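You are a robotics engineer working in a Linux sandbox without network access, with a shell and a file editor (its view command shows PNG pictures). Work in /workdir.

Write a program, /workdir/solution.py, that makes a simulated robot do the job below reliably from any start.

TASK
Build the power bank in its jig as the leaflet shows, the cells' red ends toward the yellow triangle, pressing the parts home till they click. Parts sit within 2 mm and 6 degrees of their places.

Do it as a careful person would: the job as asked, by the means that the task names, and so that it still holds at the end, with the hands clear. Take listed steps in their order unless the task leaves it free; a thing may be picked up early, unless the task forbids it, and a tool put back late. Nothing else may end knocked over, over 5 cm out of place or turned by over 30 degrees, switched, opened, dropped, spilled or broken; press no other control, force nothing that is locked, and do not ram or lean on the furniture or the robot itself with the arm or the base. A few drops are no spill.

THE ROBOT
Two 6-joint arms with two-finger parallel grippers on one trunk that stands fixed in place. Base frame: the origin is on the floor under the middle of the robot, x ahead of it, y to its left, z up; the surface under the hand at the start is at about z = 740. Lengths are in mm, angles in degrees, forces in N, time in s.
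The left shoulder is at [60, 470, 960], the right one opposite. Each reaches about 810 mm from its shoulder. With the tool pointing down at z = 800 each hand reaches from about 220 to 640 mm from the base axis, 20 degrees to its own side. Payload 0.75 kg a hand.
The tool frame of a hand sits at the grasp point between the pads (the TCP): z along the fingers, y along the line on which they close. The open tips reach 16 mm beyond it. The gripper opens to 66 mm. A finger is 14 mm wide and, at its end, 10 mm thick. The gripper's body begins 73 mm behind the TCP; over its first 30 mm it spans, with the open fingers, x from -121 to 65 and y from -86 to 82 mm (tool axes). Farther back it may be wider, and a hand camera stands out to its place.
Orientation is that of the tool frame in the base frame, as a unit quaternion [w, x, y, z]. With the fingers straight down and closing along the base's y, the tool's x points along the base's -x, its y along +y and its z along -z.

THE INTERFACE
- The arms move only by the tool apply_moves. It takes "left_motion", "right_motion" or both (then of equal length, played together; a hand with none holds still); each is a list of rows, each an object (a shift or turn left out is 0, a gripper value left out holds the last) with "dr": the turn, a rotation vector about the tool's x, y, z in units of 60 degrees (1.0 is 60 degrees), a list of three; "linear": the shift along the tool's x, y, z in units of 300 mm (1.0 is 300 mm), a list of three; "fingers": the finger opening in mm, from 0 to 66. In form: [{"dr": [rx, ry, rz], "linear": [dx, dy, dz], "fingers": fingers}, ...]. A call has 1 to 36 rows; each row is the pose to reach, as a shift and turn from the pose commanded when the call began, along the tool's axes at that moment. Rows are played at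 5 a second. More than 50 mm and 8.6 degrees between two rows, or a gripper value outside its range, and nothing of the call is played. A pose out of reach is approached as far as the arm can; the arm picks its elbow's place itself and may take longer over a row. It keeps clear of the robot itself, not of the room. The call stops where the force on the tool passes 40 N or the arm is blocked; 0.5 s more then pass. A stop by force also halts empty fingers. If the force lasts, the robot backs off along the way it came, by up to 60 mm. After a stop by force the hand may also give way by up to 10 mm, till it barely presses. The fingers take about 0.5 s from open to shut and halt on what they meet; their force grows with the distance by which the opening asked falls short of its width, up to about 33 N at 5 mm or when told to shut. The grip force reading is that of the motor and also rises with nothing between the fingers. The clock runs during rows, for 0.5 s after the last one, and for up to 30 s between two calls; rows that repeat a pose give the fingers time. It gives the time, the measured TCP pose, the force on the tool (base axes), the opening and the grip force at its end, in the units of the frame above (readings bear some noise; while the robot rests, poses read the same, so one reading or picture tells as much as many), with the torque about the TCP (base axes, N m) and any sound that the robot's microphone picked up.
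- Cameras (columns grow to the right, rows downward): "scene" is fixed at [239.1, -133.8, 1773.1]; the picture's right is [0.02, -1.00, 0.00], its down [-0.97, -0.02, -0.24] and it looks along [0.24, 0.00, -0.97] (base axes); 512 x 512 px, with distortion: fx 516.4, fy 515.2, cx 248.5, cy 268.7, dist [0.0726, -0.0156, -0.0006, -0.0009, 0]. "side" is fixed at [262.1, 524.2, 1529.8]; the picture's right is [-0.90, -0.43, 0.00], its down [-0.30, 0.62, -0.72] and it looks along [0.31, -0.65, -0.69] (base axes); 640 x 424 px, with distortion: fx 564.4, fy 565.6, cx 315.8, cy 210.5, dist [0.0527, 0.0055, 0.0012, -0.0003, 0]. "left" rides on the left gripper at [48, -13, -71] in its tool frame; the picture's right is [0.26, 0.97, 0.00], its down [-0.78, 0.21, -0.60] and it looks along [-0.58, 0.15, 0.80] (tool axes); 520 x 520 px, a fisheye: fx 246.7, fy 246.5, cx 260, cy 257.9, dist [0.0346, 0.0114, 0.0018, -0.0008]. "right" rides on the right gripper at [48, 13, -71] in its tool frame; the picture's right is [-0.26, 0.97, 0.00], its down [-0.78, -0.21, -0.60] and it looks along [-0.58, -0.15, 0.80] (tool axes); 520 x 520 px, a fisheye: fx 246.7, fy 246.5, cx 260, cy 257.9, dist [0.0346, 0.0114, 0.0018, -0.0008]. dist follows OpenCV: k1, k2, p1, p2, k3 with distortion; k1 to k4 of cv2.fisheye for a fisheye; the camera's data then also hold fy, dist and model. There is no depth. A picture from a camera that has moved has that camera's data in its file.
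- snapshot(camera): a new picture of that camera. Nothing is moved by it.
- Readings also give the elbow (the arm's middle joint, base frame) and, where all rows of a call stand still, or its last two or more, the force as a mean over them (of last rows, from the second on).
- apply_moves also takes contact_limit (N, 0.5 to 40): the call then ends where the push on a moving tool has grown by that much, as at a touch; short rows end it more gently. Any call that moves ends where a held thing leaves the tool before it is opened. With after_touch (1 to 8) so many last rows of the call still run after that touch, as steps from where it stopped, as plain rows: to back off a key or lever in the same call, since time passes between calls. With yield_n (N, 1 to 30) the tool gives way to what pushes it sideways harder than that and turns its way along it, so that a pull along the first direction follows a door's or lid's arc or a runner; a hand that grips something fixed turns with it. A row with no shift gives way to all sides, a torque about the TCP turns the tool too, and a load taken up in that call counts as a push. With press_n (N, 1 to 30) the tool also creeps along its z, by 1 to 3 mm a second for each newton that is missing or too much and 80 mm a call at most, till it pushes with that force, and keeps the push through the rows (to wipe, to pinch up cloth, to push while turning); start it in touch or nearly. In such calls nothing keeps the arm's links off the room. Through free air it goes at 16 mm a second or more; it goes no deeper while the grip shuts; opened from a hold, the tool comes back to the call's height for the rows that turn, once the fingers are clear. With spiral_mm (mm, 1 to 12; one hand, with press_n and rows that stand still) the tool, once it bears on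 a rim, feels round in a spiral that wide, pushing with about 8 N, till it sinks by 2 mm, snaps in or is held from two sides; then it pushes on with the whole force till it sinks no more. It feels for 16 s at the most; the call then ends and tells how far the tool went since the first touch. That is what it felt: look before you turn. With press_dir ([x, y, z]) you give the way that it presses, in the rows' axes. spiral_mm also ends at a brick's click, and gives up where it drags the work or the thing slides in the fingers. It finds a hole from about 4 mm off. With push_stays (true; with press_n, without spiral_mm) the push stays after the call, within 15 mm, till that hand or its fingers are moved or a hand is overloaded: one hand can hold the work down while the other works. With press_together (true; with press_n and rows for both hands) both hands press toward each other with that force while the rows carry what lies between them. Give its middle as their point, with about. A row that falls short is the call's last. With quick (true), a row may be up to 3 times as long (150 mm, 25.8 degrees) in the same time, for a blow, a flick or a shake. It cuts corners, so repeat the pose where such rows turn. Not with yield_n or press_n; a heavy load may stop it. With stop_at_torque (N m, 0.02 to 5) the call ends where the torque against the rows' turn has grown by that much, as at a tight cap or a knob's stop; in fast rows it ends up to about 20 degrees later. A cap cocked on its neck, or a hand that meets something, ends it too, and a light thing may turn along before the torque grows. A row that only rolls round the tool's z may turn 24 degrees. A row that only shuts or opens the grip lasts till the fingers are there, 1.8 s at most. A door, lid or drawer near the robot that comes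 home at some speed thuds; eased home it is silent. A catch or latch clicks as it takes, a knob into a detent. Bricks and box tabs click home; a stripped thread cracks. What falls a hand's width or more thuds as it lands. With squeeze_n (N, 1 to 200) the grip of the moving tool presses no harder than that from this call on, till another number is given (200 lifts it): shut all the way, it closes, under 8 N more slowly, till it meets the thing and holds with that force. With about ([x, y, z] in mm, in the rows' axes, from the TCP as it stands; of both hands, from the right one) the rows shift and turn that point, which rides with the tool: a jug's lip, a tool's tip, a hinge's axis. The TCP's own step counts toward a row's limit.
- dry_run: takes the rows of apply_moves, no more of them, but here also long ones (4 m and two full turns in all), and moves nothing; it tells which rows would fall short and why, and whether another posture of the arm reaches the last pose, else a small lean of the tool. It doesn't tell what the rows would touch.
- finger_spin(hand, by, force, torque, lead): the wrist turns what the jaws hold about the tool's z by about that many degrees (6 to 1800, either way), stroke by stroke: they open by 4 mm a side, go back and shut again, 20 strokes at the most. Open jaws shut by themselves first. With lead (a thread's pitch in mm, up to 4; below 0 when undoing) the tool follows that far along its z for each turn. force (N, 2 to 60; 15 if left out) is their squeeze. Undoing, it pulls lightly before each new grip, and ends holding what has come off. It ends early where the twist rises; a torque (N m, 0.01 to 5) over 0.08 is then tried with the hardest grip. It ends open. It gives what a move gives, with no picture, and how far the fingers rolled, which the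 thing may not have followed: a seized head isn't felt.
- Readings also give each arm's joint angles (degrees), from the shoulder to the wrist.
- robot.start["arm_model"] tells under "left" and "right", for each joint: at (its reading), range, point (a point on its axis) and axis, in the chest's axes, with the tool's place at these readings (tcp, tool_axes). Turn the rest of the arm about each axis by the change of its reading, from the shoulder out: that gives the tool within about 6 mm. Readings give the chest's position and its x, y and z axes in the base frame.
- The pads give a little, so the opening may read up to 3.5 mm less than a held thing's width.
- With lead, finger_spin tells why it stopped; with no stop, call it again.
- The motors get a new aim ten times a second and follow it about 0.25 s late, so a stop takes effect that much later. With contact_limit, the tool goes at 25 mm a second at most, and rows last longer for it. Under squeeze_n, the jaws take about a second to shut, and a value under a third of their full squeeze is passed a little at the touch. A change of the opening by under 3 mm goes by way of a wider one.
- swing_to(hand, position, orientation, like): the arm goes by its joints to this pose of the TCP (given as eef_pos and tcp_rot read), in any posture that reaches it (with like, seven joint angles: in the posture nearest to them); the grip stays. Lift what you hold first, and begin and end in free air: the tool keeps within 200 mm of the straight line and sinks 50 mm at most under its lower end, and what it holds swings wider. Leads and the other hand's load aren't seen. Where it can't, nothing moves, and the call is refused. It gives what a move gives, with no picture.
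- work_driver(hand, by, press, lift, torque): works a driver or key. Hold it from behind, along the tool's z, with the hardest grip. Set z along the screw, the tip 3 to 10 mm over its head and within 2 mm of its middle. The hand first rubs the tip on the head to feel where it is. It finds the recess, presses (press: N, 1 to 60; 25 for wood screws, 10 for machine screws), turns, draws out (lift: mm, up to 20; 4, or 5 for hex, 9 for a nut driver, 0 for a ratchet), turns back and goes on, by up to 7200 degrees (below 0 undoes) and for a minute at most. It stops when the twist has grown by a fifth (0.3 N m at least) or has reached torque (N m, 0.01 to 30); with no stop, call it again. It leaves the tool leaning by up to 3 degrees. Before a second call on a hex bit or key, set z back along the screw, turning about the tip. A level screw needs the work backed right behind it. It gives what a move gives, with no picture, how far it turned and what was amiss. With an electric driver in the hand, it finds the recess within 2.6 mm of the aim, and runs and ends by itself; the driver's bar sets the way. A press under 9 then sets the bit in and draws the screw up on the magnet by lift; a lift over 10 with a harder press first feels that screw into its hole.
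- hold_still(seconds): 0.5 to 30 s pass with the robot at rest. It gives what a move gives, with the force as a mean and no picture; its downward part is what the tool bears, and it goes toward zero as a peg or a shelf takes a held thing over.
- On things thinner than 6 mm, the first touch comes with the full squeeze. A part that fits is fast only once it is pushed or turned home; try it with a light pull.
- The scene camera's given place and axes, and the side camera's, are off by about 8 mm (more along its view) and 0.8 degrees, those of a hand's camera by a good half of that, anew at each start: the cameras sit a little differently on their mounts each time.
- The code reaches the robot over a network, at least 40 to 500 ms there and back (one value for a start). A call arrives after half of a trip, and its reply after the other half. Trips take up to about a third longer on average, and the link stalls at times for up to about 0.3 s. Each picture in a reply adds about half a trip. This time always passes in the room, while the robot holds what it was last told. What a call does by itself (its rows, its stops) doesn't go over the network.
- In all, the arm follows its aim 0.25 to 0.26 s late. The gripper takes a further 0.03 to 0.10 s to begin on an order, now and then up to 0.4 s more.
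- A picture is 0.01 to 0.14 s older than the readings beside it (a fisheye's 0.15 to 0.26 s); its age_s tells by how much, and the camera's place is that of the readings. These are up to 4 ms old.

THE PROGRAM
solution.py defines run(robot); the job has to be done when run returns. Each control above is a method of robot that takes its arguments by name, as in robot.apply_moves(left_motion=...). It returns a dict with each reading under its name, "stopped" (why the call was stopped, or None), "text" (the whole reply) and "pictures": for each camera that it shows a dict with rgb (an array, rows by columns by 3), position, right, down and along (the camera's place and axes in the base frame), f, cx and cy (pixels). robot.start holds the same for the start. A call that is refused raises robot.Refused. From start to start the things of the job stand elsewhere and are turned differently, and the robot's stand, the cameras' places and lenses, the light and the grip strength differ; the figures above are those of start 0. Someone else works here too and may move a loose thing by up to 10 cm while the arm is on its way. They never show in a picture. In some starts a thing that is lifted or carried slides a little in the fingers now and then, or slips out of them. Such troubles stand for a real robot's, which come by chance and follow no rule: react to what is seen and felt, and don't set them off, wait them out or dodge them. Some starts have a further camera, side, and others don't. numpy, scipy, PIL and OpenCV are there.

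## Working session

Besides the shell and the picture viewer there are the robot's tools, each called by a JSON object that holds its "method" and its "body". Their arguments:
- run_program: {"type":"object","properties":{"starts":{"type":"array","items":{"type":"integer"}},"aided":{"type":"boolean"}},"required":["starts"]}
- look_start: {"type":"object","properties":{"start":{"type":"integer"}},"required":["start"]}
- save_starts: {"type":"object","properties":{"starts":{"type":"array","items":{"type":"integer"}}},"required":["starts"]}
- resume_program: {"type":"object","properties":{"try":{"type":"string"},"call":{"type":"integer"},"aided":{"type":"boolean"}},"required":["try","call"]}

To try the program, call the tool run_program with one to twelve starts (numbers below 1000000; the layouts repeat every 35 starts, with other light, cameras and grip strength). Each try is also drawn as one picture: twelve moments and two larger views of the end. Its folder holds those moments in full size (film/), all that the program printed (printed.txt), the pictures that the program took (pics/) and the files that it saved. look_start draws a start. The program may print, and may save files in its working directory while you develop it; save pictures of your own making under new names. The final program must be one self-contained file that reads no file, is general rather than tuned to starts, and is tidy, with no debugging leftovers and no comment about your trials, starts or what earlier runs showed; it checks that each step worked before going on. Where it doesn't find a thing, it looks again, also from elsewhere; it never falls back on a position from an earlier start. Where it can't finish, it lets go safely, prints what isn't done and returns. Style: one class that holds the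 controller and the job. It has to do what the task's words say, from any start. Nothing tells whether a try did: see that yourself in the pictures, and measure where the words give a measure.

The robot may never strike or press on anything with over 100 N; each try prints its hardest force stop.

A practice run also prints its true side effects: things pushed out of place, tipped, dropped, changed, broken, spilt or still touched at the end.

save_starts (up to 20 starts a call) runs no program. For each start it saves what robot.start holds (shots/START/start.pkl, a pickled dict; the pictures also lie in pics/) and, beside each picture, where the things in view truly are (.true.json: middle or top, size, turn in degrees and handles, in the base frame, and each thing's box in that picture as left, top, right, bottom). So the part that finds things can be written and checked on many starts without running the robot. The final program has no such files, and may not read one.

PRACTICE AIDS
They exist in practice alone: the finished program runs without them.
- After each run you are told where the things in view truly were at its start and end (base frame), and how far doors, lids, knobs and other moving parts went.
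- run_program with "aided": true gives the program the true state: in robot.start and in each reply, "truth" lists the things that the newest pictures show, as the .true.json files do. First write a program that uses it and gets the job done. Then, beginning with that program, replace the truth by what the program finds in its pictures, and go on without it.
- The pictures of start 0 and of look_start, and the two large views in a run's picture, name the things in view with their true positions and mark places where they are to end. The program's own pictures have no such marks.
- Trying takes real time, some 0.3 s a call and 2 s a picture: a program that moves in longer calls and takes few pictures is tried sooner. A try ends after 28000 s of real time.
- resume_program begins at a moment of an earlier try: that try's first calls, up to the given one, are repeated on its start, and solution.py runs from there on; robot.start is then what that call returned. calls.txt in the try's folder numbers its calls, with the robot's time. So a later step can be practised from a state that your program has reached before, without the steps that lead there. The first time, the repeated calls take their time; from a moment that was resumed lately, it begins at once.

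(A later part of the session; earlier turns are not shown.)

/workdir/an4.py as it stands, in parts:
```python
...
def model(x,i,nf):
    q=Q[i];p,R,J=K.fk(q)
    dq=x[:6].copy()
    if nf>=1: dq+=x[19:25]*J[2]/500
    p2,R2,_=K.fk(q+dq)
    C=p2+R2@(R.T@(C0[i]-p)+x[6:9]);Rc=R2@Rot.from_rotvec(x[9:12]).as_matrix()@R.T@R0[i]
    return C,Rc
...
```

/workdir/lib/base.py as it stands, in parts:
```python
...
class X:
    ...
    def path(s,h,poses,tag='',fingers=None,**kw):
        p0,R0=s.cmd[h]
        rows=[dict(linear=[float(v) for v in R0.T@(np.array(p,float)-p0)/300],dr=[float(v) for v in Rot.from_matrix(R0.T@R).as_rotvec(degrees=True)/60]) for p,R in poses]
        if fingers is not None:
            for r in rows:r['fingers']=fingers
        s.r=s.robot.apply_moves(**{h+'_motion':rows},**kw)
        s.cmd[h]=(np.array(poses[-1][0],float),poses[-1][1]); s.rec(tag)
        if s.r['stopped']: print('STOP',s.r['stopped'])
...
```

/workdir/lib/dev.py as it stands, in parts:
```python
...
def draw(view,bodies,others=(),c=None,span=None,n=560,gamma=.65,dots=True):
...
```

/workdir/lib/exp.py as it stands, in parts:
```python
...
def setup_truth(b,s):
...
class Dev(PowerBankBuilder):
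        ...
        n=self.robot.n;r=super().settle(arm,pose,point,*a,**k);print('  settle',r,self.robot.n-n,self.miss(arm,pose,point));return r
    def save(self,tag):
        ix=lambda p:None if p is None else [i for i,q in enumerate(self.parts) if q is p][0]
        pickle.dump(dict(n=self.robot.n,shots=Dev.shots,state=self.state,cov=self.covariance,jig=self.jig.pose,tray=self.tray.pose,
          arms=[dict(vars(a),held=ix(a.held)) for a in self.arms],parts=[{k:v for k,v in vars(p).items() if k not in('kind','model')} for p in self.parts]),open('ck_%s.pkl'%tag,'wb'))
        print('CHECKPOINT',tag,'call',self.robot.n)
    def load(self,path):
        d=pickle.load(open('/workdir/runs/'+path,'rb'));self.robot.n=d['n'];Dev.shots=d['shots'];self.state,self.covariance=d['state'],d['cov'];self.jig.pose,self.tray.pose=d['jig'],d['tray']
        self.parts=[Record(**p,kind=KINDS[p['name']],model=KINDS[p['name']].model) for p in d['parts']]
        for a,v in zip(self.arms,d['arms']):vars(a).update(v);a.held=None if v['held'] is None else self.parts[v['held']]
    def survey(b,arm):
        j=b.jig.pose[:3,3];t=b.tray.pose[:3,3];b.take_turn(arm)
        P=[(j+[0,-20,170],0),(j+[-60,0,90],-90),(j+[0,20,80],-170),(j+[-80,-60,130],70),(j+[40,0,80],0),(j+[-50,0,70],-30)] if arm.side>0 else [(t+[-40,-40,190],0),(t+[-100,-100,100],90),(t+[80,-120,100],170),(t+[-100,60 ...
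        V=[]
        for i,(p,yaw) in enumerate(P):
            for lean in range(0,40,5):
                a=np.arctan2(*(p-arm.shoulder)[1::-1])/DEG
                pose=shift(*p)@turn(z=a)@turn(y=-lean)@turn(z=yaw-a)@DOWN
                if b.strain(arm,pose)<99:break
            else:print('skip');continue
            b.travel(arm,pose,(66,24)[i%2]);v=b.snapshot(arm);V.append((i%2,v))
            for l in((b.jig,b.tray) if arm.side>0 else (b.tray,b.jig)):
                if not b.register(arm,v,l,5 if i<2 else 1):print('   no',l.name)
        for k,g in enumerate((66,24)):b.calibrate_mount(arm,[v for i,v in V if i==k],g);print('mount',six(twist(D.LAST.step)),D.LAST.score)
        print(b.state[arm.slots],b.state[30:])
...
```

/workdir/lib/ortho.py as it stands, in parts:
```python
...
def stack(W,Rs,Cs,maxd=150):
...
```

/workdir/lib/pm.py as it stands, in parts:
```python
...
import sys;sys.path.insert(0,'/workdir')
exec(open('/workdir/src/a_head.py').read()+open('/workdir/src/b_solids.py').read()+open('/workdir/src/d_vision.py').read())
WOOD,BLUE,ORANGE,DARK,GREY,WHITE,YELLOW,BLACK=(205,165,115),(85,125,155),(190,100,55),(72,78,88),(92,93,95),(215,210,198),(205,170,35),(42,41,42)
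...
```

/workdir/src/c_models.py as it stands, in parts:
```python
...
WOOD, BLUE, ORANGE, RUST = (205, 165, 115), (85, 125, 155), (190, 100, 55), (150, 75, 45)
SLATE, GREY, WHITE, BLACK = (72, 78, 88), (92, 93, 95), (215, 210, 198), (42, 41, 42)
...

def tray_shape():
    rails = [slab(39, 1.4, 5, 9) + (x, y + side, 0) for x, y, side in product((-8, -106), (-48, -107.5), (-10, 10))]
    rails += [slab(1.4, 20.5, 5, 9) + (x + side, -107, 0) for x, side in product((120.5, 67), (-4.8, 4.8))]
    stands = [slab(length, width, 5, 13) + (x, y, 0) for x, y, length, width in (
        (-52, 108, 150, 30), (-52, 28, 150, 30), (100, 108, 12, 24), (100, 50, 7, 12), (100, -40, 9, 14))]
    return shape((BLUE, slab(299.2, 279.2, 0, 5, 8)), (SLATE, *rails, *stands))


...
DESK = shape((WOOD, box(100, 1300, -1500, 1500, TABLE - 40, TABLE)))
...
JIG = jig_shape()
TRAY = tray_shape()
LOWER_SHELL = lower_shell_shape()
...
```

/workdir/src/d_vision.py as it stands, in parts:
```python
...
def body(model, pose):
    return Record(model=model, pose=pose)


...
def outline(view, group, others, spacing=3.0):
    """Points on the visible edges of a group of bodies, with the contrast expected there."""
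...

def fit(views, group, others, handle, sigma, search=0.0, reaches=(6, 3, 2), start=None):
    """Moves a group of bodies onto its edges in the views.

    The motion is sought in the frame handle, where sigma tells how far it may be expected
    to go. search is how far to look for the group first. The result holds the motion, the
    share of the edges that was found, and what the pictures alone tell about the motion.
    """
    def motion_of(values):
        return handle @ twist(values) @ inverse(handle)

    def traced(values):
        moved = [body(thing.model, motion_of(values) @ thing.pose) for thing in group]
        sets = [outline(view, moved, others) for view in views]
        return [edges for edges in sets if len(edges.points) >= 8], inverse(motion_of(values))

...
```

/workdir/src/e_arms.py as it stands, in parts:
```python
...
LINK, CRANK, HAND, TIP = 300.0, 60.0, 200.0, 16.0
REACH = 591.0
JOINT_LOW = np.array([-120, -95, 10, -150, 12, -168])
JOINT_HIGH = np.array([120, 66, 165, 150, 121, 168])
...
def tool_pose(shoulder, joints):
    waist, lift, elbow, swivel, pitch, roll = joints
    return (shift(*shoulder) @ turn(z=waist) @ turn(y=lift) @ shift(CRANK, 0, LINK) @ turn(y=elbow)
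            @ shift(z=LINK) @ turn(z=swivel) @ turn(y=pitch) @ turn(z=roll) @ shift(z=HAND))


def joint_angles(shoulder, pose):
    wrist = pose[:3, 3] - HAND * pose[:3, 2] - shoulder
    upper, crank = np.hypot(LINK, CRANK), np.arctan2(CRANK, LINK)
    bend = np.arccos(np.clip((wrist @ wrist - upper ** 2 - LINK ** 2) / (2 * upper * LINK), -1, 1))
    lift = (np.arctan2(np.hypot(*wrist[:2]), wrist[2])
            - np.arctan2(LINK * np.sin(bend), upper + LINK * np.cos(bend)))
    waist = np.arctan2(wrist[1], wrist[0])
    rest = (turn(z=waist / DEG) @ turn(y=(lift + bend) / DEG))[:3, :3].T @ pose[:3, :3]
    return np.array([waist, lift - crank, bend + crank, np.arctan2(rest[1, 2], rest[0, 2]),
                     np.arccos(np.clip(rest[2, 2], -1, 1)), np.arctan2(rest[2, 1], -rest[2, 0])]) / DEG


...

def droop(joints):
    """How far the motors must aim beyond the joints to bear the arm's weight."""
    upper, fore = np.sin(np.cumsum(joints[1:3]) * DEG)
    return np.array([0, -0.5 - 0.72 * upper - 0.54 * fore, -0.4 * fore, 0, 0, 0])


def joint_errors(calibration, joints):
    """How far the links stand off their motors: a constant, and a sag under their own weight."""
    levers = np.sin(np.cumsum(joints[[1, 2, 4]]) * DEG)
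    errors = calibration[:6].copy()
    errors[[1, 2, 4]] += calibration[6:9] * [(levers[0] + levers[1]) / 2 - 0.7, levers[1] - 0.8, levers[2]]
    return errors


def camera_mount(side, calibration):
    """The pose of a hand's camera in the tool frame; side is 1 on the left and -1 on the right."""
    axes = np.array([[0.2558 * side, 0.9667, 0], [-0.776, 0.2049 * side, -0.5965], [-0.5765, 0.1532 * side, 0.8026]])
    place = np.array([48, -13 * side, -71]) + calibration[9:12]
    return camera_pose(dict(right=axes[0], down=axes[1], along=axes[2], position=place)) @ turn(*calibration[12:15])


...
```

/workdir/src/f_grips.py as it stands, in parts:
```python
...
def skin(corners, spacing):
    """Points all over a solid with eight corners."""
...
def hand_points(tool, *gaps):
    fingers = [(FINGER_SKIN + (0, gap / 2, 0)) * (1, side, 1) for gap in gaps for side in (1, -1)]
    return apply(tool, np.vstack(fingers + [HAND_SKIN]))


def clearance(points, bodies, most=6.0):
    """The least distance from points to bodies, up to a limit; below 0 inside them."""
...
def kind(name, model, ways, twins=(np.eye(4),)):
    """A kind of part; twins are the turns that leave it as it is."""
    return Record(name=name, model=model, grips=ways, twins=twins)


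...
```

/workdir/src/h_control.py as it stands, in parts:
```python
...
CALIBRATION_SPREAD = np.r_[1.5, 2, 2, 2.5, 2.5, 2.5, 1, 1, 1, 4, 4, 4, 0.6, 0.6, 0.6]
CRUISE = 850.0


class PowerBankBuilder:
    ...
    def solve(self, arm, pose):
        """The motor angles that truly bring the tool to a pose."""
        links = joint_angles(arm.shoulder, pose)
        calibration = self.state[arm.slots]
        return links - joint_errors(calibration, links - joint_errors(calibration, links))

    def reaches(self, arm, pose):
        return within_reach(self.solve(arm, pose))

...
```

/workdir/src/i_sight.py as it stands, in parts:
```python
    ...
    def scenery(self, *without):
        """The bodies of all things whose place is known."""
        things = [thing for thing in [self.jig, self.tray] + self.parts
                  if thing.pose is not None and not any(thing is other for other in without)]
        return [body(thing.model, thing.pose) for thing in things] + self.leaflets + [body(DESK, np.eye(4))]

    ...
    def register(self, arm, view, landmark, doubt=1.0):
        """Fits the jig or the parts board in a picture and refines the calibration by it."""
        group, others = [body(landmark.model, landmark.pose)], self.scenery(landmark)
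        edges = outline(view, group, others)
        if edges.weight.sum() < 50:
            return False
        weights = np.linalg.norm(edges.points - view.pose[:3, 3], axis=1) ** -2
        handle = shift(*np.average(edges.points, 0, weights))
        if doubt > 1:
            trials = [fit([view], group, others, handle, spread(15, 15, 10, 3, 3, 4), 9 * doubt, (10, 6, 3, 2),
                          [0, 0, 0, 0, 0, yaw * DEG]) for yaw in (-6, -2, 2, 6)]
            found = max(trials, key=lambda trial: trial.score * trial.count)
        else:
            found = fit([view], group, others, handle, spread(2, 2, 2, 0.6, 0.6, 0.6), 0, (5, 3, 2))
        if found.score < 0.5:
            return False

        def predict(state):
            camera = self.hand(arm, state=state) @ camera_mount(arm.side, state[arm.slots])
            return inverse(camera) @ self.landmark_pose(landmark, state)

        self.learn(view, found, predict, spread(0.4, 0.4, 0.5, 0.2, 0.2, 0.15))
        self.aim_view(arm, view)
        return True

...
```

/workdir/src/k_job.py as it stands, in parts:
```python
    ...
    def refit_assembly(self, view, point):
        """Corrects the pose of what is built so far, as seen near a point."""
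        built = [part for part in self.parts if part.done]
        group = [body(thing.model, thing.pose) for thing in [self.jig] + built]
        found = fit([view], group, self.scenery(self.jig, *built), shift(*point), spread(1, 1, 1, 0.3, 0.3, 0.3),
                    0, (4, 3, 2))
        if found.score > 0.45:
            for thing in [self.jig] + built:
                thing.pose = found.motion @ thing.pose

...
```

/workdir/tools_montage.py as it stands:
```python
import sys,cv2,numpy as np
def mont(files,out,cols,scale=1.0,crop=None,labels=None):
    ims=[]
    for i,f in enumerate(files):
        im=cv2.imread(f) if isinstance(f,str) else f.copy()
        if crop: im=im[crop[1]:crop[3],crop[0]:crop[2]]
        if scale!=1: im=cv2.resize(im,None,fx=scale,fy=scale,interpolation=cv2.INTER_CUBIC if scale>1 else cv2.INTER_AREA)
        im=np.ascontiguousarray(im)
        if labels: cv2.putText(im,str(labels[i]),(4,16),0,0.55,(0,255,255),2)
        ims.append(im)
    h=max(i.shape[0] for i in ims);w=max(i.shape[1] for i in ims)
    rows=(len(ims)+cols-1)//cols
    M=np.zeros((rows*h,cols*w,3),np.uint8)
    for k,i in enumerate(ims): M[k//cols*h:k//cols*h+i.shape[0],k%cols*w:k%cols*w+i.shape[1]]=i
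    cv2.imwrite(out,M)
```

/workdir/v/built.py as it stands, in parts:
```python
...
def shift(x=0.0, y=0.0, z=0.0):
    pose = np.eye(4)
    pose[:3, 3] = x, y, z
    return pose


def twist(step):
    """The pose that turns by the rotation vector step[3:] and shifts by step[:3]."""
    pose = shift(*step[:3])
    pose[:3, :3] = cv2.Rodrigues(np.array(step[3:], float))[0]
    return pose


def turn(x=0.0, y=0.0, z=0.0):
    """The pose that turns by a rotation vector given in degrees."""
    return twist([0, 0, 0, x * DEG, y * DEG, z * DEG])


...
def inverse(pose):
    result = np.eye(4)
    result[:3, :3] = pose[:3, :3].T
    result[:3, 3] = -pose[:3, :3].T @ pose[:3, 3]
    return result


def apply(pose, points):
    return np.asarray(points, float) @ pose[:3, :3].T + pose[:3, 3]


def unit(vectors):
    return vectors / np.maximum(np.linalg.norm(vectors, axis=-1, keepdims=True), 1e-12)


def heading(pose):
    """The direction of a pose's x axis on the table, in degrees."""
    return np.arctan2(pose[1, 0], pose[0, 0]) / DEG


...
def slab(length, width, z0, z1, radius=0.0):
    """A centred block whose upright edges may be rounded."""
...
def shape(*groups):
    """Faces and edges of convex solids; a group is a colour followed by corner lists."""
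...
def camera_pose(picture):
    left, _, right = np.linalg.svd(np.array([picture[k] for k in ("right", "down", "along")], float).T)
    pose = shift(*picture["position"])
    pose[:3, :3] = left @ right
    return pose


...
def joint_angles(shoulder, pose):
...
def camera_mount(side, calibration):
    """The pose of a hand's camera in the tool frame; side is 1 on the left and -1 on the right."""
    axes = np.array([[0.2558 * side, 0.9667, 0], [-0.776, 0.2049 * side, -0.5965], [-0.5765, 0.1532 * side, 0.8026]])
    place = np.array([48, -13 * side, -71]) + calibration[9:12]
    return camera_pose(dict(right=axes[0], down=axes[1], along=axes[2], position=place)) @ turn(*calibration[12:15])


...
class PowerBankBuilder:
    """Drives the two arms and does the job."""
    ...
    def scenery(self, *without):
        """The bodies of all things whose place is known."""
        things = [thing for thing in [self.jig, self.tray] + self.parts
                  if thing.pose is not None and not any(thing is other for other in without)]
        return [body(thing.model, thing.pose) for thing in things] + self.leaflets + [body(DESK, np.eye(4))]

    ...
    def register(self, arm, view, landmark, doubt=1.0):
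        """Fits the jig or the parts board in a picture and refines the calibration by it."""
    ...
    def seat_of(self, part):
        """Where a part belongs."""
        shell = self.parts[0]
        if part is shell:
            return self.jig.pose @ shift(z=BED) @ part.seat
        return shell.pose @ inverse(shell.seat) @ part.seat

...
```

View /workdir/v/a.png

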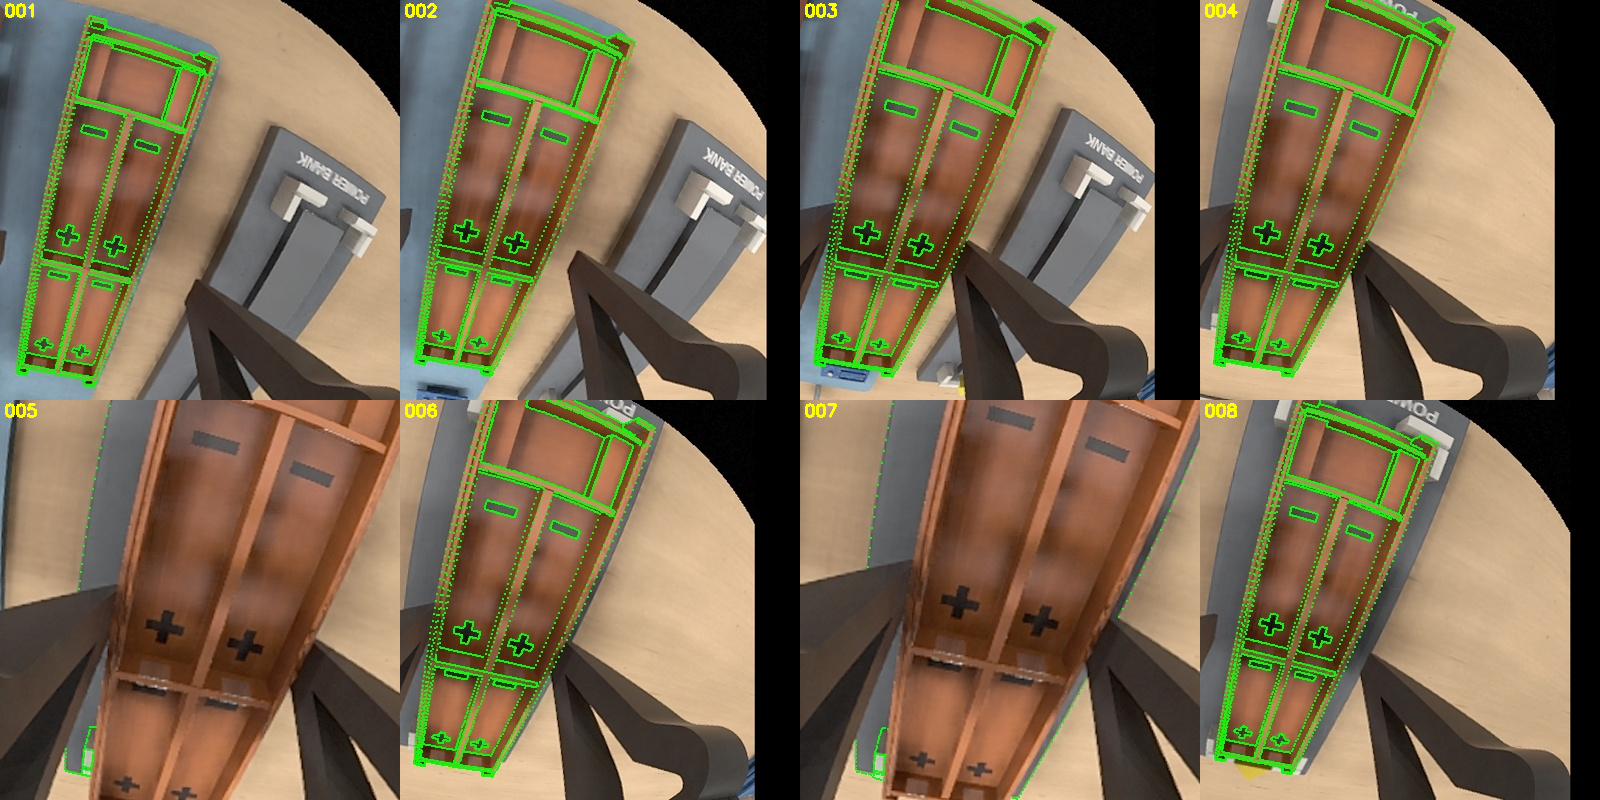

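```bash
cd /workdir && df -h . | tail -1; du -sh runs; ls runs/017_start22/pics | head; cat runs/017_start22/pics/006_right.json; python3 - <<'E'
p='/workdir/src/d_vision.py';s=open(p).read()
s=s.replace('''def fit(views, group, others, handle, sigma, search=0.0, reaches=(6, 3, 2), start=None):''','''def fit(views, group, others, handle, sigma, search=0.0, reaches=(6, 3, 2), start=None, rigid=False):''')
s=s.replace('''    to go. search is how far to look for the group first. The result holds the motion, the
    share of the edges that was found, and what the pictures alone tell about the motion.
''','''    to go. search is how far to look for the group first; with rigid, the others go along.
    The result holds the motion, the share of the edges that was found, and what the
    pictures alone tell about the motion.
''')
s=s.replace('''        moved = [body(thing.model, motion_of(values) @ thing.pose) for thing in group]
        sets = [outline(view, moved, others) for view in views]
''','''        moved = [body(thing.model, motion_of(values) @ thing.pose) for thing in group + others]
        sets = [outline(view, moved[:len(group)], moved[len(group):] if rigid else others) for view in views]
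''')
open(p,'w').write(s)
p='/workdir/src/i_sight.py';s=open(p).read()
s=s.replace("[0, 0, 0, 0, 0, yaw * DEG]) for","[0, 0, 0, 0, 0, yaw * DEG], True) for").replace("0.6, 0.6, 0.6), 0, (5, 3, 2))","0.6, 0.6, 0.6), 0, (5, 3, 2), rigid=True)")
open(p,'w').write(s)
p='/workdir/src/k_job.py';s=open(p).read()
s=s.replace("0, (4, 3, 2))","0, (4, 3, 2), rigid=True)")
open(p,'w').write(s)
p='/workdir/lib/exp.py';s=open(p).read()
s=s.replace('''    def save(self,tag):''','''    def snapshot(self,arm):
        v=super().snapshot(arm);p=self.robot.last['pictures'][arm.name];self.save('snap%03d'%self.robot.n,dict(arm=arm.name,pic=dict(p,rgb=cv2.imencode('.png',p['rgb'])[1])));return v
    def save(self,tag,extra=None):''').replace("pickle.dump(dict(n=","pickle.dump(dict(extra=extra,n=").replace("        print('CHECKPOINT'","        if not extra:print('CHECKPOINT'")
s=s.replace("    def survey(b,arm):","        return d['extra']\n    def survey(b,arm):")
s+='''
class Fake:
    Refused=Exception;n=0
    def __init__(s,start):s.start=pickle.load(open('/workdir/shots/%d/start.pkl'%(start%35),'rb'))
    def snapshot(s,camera):return dict(pictures={camera:s.pic})
def replay(run,n,cls=None):
    """builder, arm and view as they were at snapshot call n of a run"""
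    run=os.path.basename(glob.glob('/workdir/runs/%s*'%run)[0]);r=Fake(int(run.split('start')[1]));b=(cls or Dev)(r);e=b.load(run+'/ck_snap%03d.pkl'%n)
    r.pic=dict(e['pic'],rgb=cv2.imdecode(e['pic']['rgb'],1));arm=b.left if e['arm']=='left' else b.right
    return b,arm,PowerBankBuilder.snapshot(b,arm)
'''
open(p,'w').write(s)
E
```

```text
/dev/vda        252G  1.9G   80G   3% /
298M	runs
000_left.json
000_left.png
000_right.json
000_right.png
000_scene.json
000_scene.png
000_side.json
000_side.png
007_right.json
007_right.pngcat: runs/017_start22/pics/006_right.json: No such file or directory
```

```bash
cd /workdir && cat > /tmp/a.py <<'E'
from lib.exp import *
import json
r=Fake(22);b=Dev(r);setup_truth(b,22);ims=[]
fs=sorted(glob.glob('runs/017_start22/pics/*_right.json'))[1:7]
arm=b.right
for i,f in enumerate(fs):
    p=json.load(open(f));p['rgb']=cv2.imread(f[:-4]+'png')[...,::-1].copy();r.pic=p
    arm.joints=joint_angles(arm.shoulder,camera_pose(p)@inverse(camera_mount(-1,np.zeros(15))));arm.gap=(66,24)[i%2]
    v=PowerBankBuilder.snapshot(b,arm);ok=b.register(arm,v,b.tray,5 if i<2 else 1);f=D.LAST;print(ok,six(twist(f.step)),f.score,f.count)
    ims.append(draw(v,[body(TRAY,b.tray.pose)],b.scenery(b.tray),n=520))
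    ok=b.register(arm,v,b.jig,5 if i<2 else 1);f=D.LAST;print('  jig',ok,six(twist(f.step)),f.score,f.count)
mont(ims,'v/a.png',3)
E
./py /tmp/a.py
```

```text
True [-0.43 18.11  2.66  1.85  0.62  3.86] 0.5468210201281745 591.6238223971101
  jig True [-7.08 -5.03 13.06  0.62 -0.77  1.81] 0.8060005806281213 267.116592537098
True [-5.68  6.37  1.05  0.22  0.28 -0.25] 0.6490388849608053 589.1992341868535
  jig True [ 0.99 -3.87  6.86  0.68 -0.74 -1.05] 0.8047136290232342 155.66467834167952
True [-2.39 -3.39 -2.38  0.04 -1.06 -0.12] 0.5231114243580244 615.9009991766237
  jig True [-0.83  0.07  1.35  0.38  0.01 -0.45] 0.7621870050063116 134.08420004388904
True [-1.72  3.41 -1.67 -0.14 -1.37 -0.27] 0.7624153727105908 300.3000490004517
  jig True [ 0.4   2.25  0.48 -0.19  0.28 -0.31] 0.642136018136747 194.57771230744325
False [ 1.23 -0.17 -0.23  0.12  0.1   0.09] 0.3619358414605987 537.3426579954228
  jig False [ 1.23 -0.17 -0.23  0.12  0.1   0.09] 0.3619358414605987 537.3426579954228
True [ 0.17 -0.03 -0.07 -0.35 -0.01 -0.01] 0.6433440291040552 614.1701530445179
  jig True [ 0.57 -0.04  0.61  0.32 -0.14  0.01] 0.7064254549938271 53.055822785087365
```

View /workdir/v/a.png

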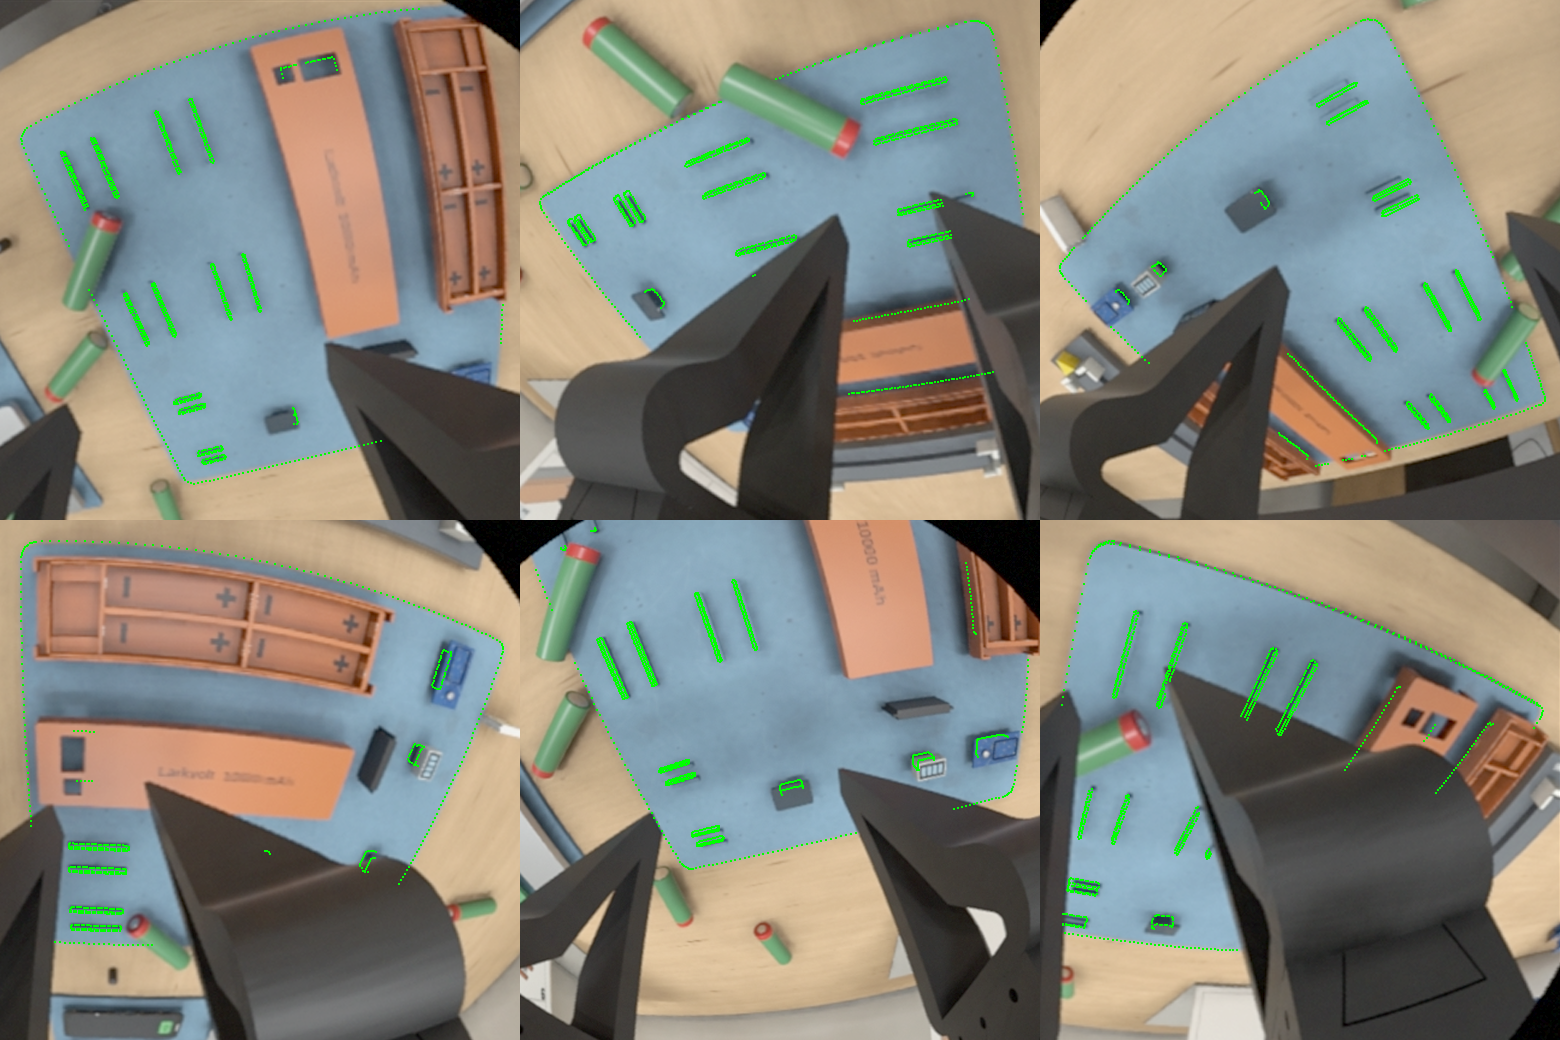

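```bash
cd /workdir && python3 - <<'E'
p='src/c_models.py';s=open(p).read()
s=s.replace("def tray_shape():","def cradles_shape():").replace("return shape((BLUE, slab(299.2, 279.2, 0, 5, 8)), (SLATE, *rails, *stands))","return shape((SLATE, *rails, *stands))")
s=s.replace("TRAY = tray_shape()","TRAY = shape((BLUE, slab(299.2, 279.2, 0, 5, 8)))\nCRADLES = cradles_shape()")
open(p,'w').write(s)
p='src/i_sight.py';s=open(p).read()
s=s.replace("return [body(thing.model, thing.pose) for thing in things] + self.leaflets + [body(DESK, np.eye(4))]","""fixed = [body(CRADLES, self.tray.pose), body(DESK, np.eye(4))]
        return [body(thing.model, thing.pose) for thing in things] + self.leaflets + fixed""")
open(p,'w').write(s)
p='src/e_arms.py';s=open(p).read()
a=s.index("def joint_angles(");b=s.index("def droop(")
s=s[:a]+'''def joint_angles(shoulder, poses):
    """The joint angles for a tool pose, or for an array of them."""
    x, y, z = np.moveaxis(poses[..., :3, 3] - HAND * poses[..., :3, 2] - shoulder, -1, 0)
    upper, crank = np.hypot(LINK, CRANK), np.arctan2(CRANK, LINK)
    bend = np.arccos(np.clip((x * x + y * y + z * z - upper ** 2 - LINK ** 2) / (2 * upper * LINK), -1, 1))
    lift = np.arctan2(np.hypot(x, y), z) - np.arctan2(LINK * np.sin(bend), upper + LINK * np.cos(bend))
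    waist = np.arctan2(y, x)
    cosine, sine = np.cos(waist)[..., None], np.sin(waist)[..., None]
    out, aside = cosine * poses[..., 0, :] + sine * poses[..., 1, :], cosine * poses[..., 1, :] - sine * poses[..., 0, :]
    cosine, sine = np.cos(lift + bend)[..., None], np.sin(lift + bend)[..., None]
    across, along = cosine * out - sine * poses[..., 2, :], sine * out + cosine * poses[..., 2, :]
    return np.stack([waist, lift - crank, bend + crank, np.arctan2(aside[..., 2], across[..., 2]),
                     np.arccos(np.clip(along[..., 2], -1, 1)), np.arctan2(along[..., 1], -along[..., 0])], -1) / DEG


def within_reach(joints):
    least_elbow = 2 * np.arccos(REACH / (np.hypot(LINK, CRANK) + LINK)) + np.arctan2(CRANK, LINK)
    return (joints[..., 2] * DEG > least_elbow) & ((joints > JOINT_LOW) & (joints < JOINT_HIGH)).all(-1)


'''+s[b:]
a=s.index("    levers = np.sin(np.cumsum(joints[[1");b=s.index("def camera_mount")
s=s[:a]+'''    upper, fore, hand = np.moveaxis(np.sin(np.cumsum(joints[..., [1, 2, 4]], -1) * DEG), -1, 0)
    errors = np.zeros_like(joints) + calibration[:6]
    errors[..., [1, 2, 4]] += calibration[6:9] * np.stack([(upper + fore) / 2 - 0.7, fore - 0.8, hand], -1)
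    return errors


'''+s[b:]
open(p,'w').write(s)
p='src/f_grips.py';s=open(p).read()
s=s.replace("return Record(name=name, model=model, grips=ways, twins=twins)","""return Record(name=name, model=model, grips=ways, twins=twins, costs=np.array([way.cost for way in ways]),
                  tools=np.array([[twin @ way.pose for twin in twins] for way in ways]))""")
open(p,'w').write(s)
E
cat > src/j_plan.py <<'E'
    # ---------------------------------------------------------------- planning

    def strain(self, arm, tools):
        """What tool poses cost for their lean; endless where the arm cannot work."""
        lean = np.arccos(np.clip(-tools[..., 2, 2], -1, 1)) / DEG
        farther = tools.copy()
        farther[..., :2, 3] += 7 * unit(tools[..., :2, 3] - arm.shoulder[:2])
        joints = self.solve(arm, farther)
        usable = (lean < 52) & within_reach(joints) & self.reaches(arm, shift(z=40) @ tools)
        return np.where(usable, (lean / 12) ** 2 + np.maximum(np.abs(joints[..., 5]) - 140, 0) / 10, np.inf)

    def best_hold(self, poses, strains, grip, obstacles, seating, limit):
        """The cheapest way to have a part in a grip: which of its twin poses, the opening and the height."""
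        best = Record(cost=limit, pose=None)
        options = [(3, rise, 0.4 * rise) for rise in (0, 1, 2, 3, 4.5, 6, 8, 10, 12, 14)] if seating else [
            (16, 0, 0), (9, 0, 0.7), (4, 0, 2.5)]
        for index in np.argsort(strains):
            for play, rise, cost in options:
                if strains[index] + cost >= best.cost:
                    break
                gap = min(grip.width + play, 66)
                room = clearance(hand_points(shift(z=rise) @ poses[index] @ grip.pose, grip.width, gap), obstacles)
                cost += strains[index] + (0 if seating else max(3 - room, 0)) + 4 * max(0.4 - room, 0)
                if room > -1.5 and cost < best.cost:
                    best = Record(cost=cost, pose=poses[index], gap=gap, rise=rise, room=room)
        return best

    def best_move(self, part, source, target, seating, limit=40.0):
        """The cheapest way for one arm to bring a part from one pose to another, or None."""
        obstacles, sort, best, options = self.scenery(part), part.kind, None, []
        for arm in self.arms:
            here, there = self.strain(arm, source @ sort.tools), (1 + seating) * self.strain(arm, target @ sort.tools)
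            options += zip(sort.costs + here.min(1) + there.min(1), [arm] * len(here), sort.grips, here, there)
        for least, arm, grip, here, there in sorted(options, key=lambda option: option[0]):
            if least >= limit:
                break
            pick = self.best_hold(source @ sort.twins, here, grip, obstacles, False, limit - grip.cost - there.min())
            if pick.pose is not None:
                drop = self.best_hold(target @ sort.twins, there, grip, obstacles, seating, limit - grip.cost - pick.cost)
                if drop.pose is not None:
                    limit = grip.cost + pick.cost + drop.cost
                    best = Record(arm=arm, grip=grip, pick=pick, drop=drop, cost=limit, seating=seating)
        return best

    def free_spots(self, part):
        """Level places where a part can be set down between the arms, the handiest first."""
        obstacles, spots = self.scenery(part), []
        radius = min(np.hypot(*part.model.high[:2]), 34)
        ring = np.array([(r * np.cos(a), r * np.sin(a), 0) for r in (0, 0.35, 0.7, 1) for a in np.arange(20) * np.pi / 10])
        for x, y in product(np.arange(self.tray.pose[0, 3] - 125, 570, 14), np.arange(-210, 211, 14)):
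            beyond = max(np.hypot(*((x, y) - arm.shoulder[:2])) for arm in self.arms) - 580
            inside = (TRAY.high[:2] - np.abs(apply(inverse(self.tray.pose), (x, y, 0))[:2])).min()
            if beyond < 110 and abs(inside) > 12:
                spots.append((max(beyond, 0) / 40, np.array([x, y, TABLE + 5 * (inside > 0)])))
        ranked = []
        for lean, spot in spots:
            taken = [clearance(spot + size * ring + 3 * UP, obstacles) < 2.5 for size in (12, 22, radius + 8)]
            if not taken[0]:
                ranked.append((lean ** 2 + 2 * sum(taken), spot))
        return [spot for _, spot in sorted(ranked, key=lambda entry: entry[0])]

    def plan(self, part):
        """The next move of a part: to its seat, or to a spot from which it is seated better."""
        sort, seat, obstacles = part.kind, self.seat_of(part), self.scenery(part)
        best = self.best_move(part, part.pose, seat, True)
        limit = (best.cost if best else 60.0) - DETOUR_COST
        if limit <= 0:
            return best
        ends = [[sort.costs + weight * self.strain(arm, pose @ sort.tools).min(1) for arm in self.arms]
                for pose, weight in ((part.pose, 1), (seat, 2))]
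        body_points = skin(box(*np.c_[sort.model.low + 3 * UP, sort.model.high].ravel()), 4)
        options = []
        for spot, yaw in product(self.free_spots(part)[:24], range(0, 360, 30)):
            pose = shift(*spot) @ turn(z=yaw) @ shift(z=-sort.model.low[2])
            between = [self.strain(arm, pose @ sort.tools).min(1) for arm in self.arms]
            options.append((*np.min(np.add(ends, between), axis=(1, 2)), pose))
        tried = 0
        for first, second, pose in sorted(options, key=lambda option: option[0] + option[1]):
            if first + second >= limit or tried > (8 if best else 60):
                break
            if clearance(apply(pose, body_points), obstacles) > 2.5:
                tried += 1
                there = self.best_move(part, part.pose, pose, False, limit - second)
                onward = there and self.best_move(part, pose, seat, True, limit - there.cost)
                if onward:
                    best, limit = there, there.cost + onward.cost
        return best

E
python3 - <<'E'
p='/workdir/src/h_control.py';s=open(p).read()
s=s.replace("CRUISE = 850.0\n","CRUISE = 850.0\nDETOUR_COST = 4.0\n");open(p,'w').write(s)
p='/workdir/src/f_grips.py';s=open(p).read()
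s=s.replace("twins=twins, costs","twins=np.array(twins), costs");open(p,'w').write(s)
E
cat > /tmp/a.py <<'E'
from lib.exp import *
q=np.array([-40,20,100,5,50,-30.]);print(joint_angles(np.zeros(3),tool_pose(np.zeros(3),q)))
def desc(p):
    if not p:return None
    lean=lambda h:np.arccos(-(h.pose@p.grip.pose)[2,2])/DEG
    return '%s cost %.1f w%g lean %.0f/%.0f gap %g rise %g room %.1f/%.1f %s'%(p.arm.name,p.cost,p.grip.width,lean(p.pick),lean(p.drop),p.pick.gap,p.drop.rise,p.pick.room,p.drop.room,'SEAT' if p.seating else (p.drop.pose[:3,3],round(heading(p.drop.pose))))
for s in map(int,sys.argv[1:]):
  r=Fake(s);b=Dev(r);setup_truth(b,s);print('start',s)
  for part in b.parts:
    if part.pose is None:continue
    for k in range(3):
        t=time.time();p=b.plan(part);print('  ',part.name,desc(p),'%.1fs'%(time.time()-t))
        if not p:break
        part.pose=p.drop.pose
        if p.seating:break
    part.pose=b.seat_of(part);part.done=True
E
./py /tmp/a.py 22 4
```

```text
Still running in the background as job /tmp/bash_jobs.1000/fe2ca5378302 (pid 3320).
```

```bash
cat /tmp/bash_jobs.1000/fe2ca5378302/stdout /tmp/bash_jobs.1000/fe2ca5378302/stderr; kill -- -$(cat /tmp/bash_jobs.1000/fe2ca5378302/pid); cd /workdir; cat > /tmp/b.py <<'E'
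from lib.exp import *
import cProfile,pstats
r=Fake(22);b=Dev(r);setup_truth(b,22);part=b.parts[0];part.pose=b.seat_of(part);part=b.parts[1]
t=time.time();b.free_spots(part);print(time.time()-t)
ob=b.scenery(part);t=time.time()
for i in range(20):clearance(hand_points(shift(365,200,790)@DOWN,18,21),ob)
print((time.time()-t)/20)
E
timeout 100 ./py /tmp/b.py; env | grep -i thread
```

```text
1.883845567703247
0.004587101936340332
```

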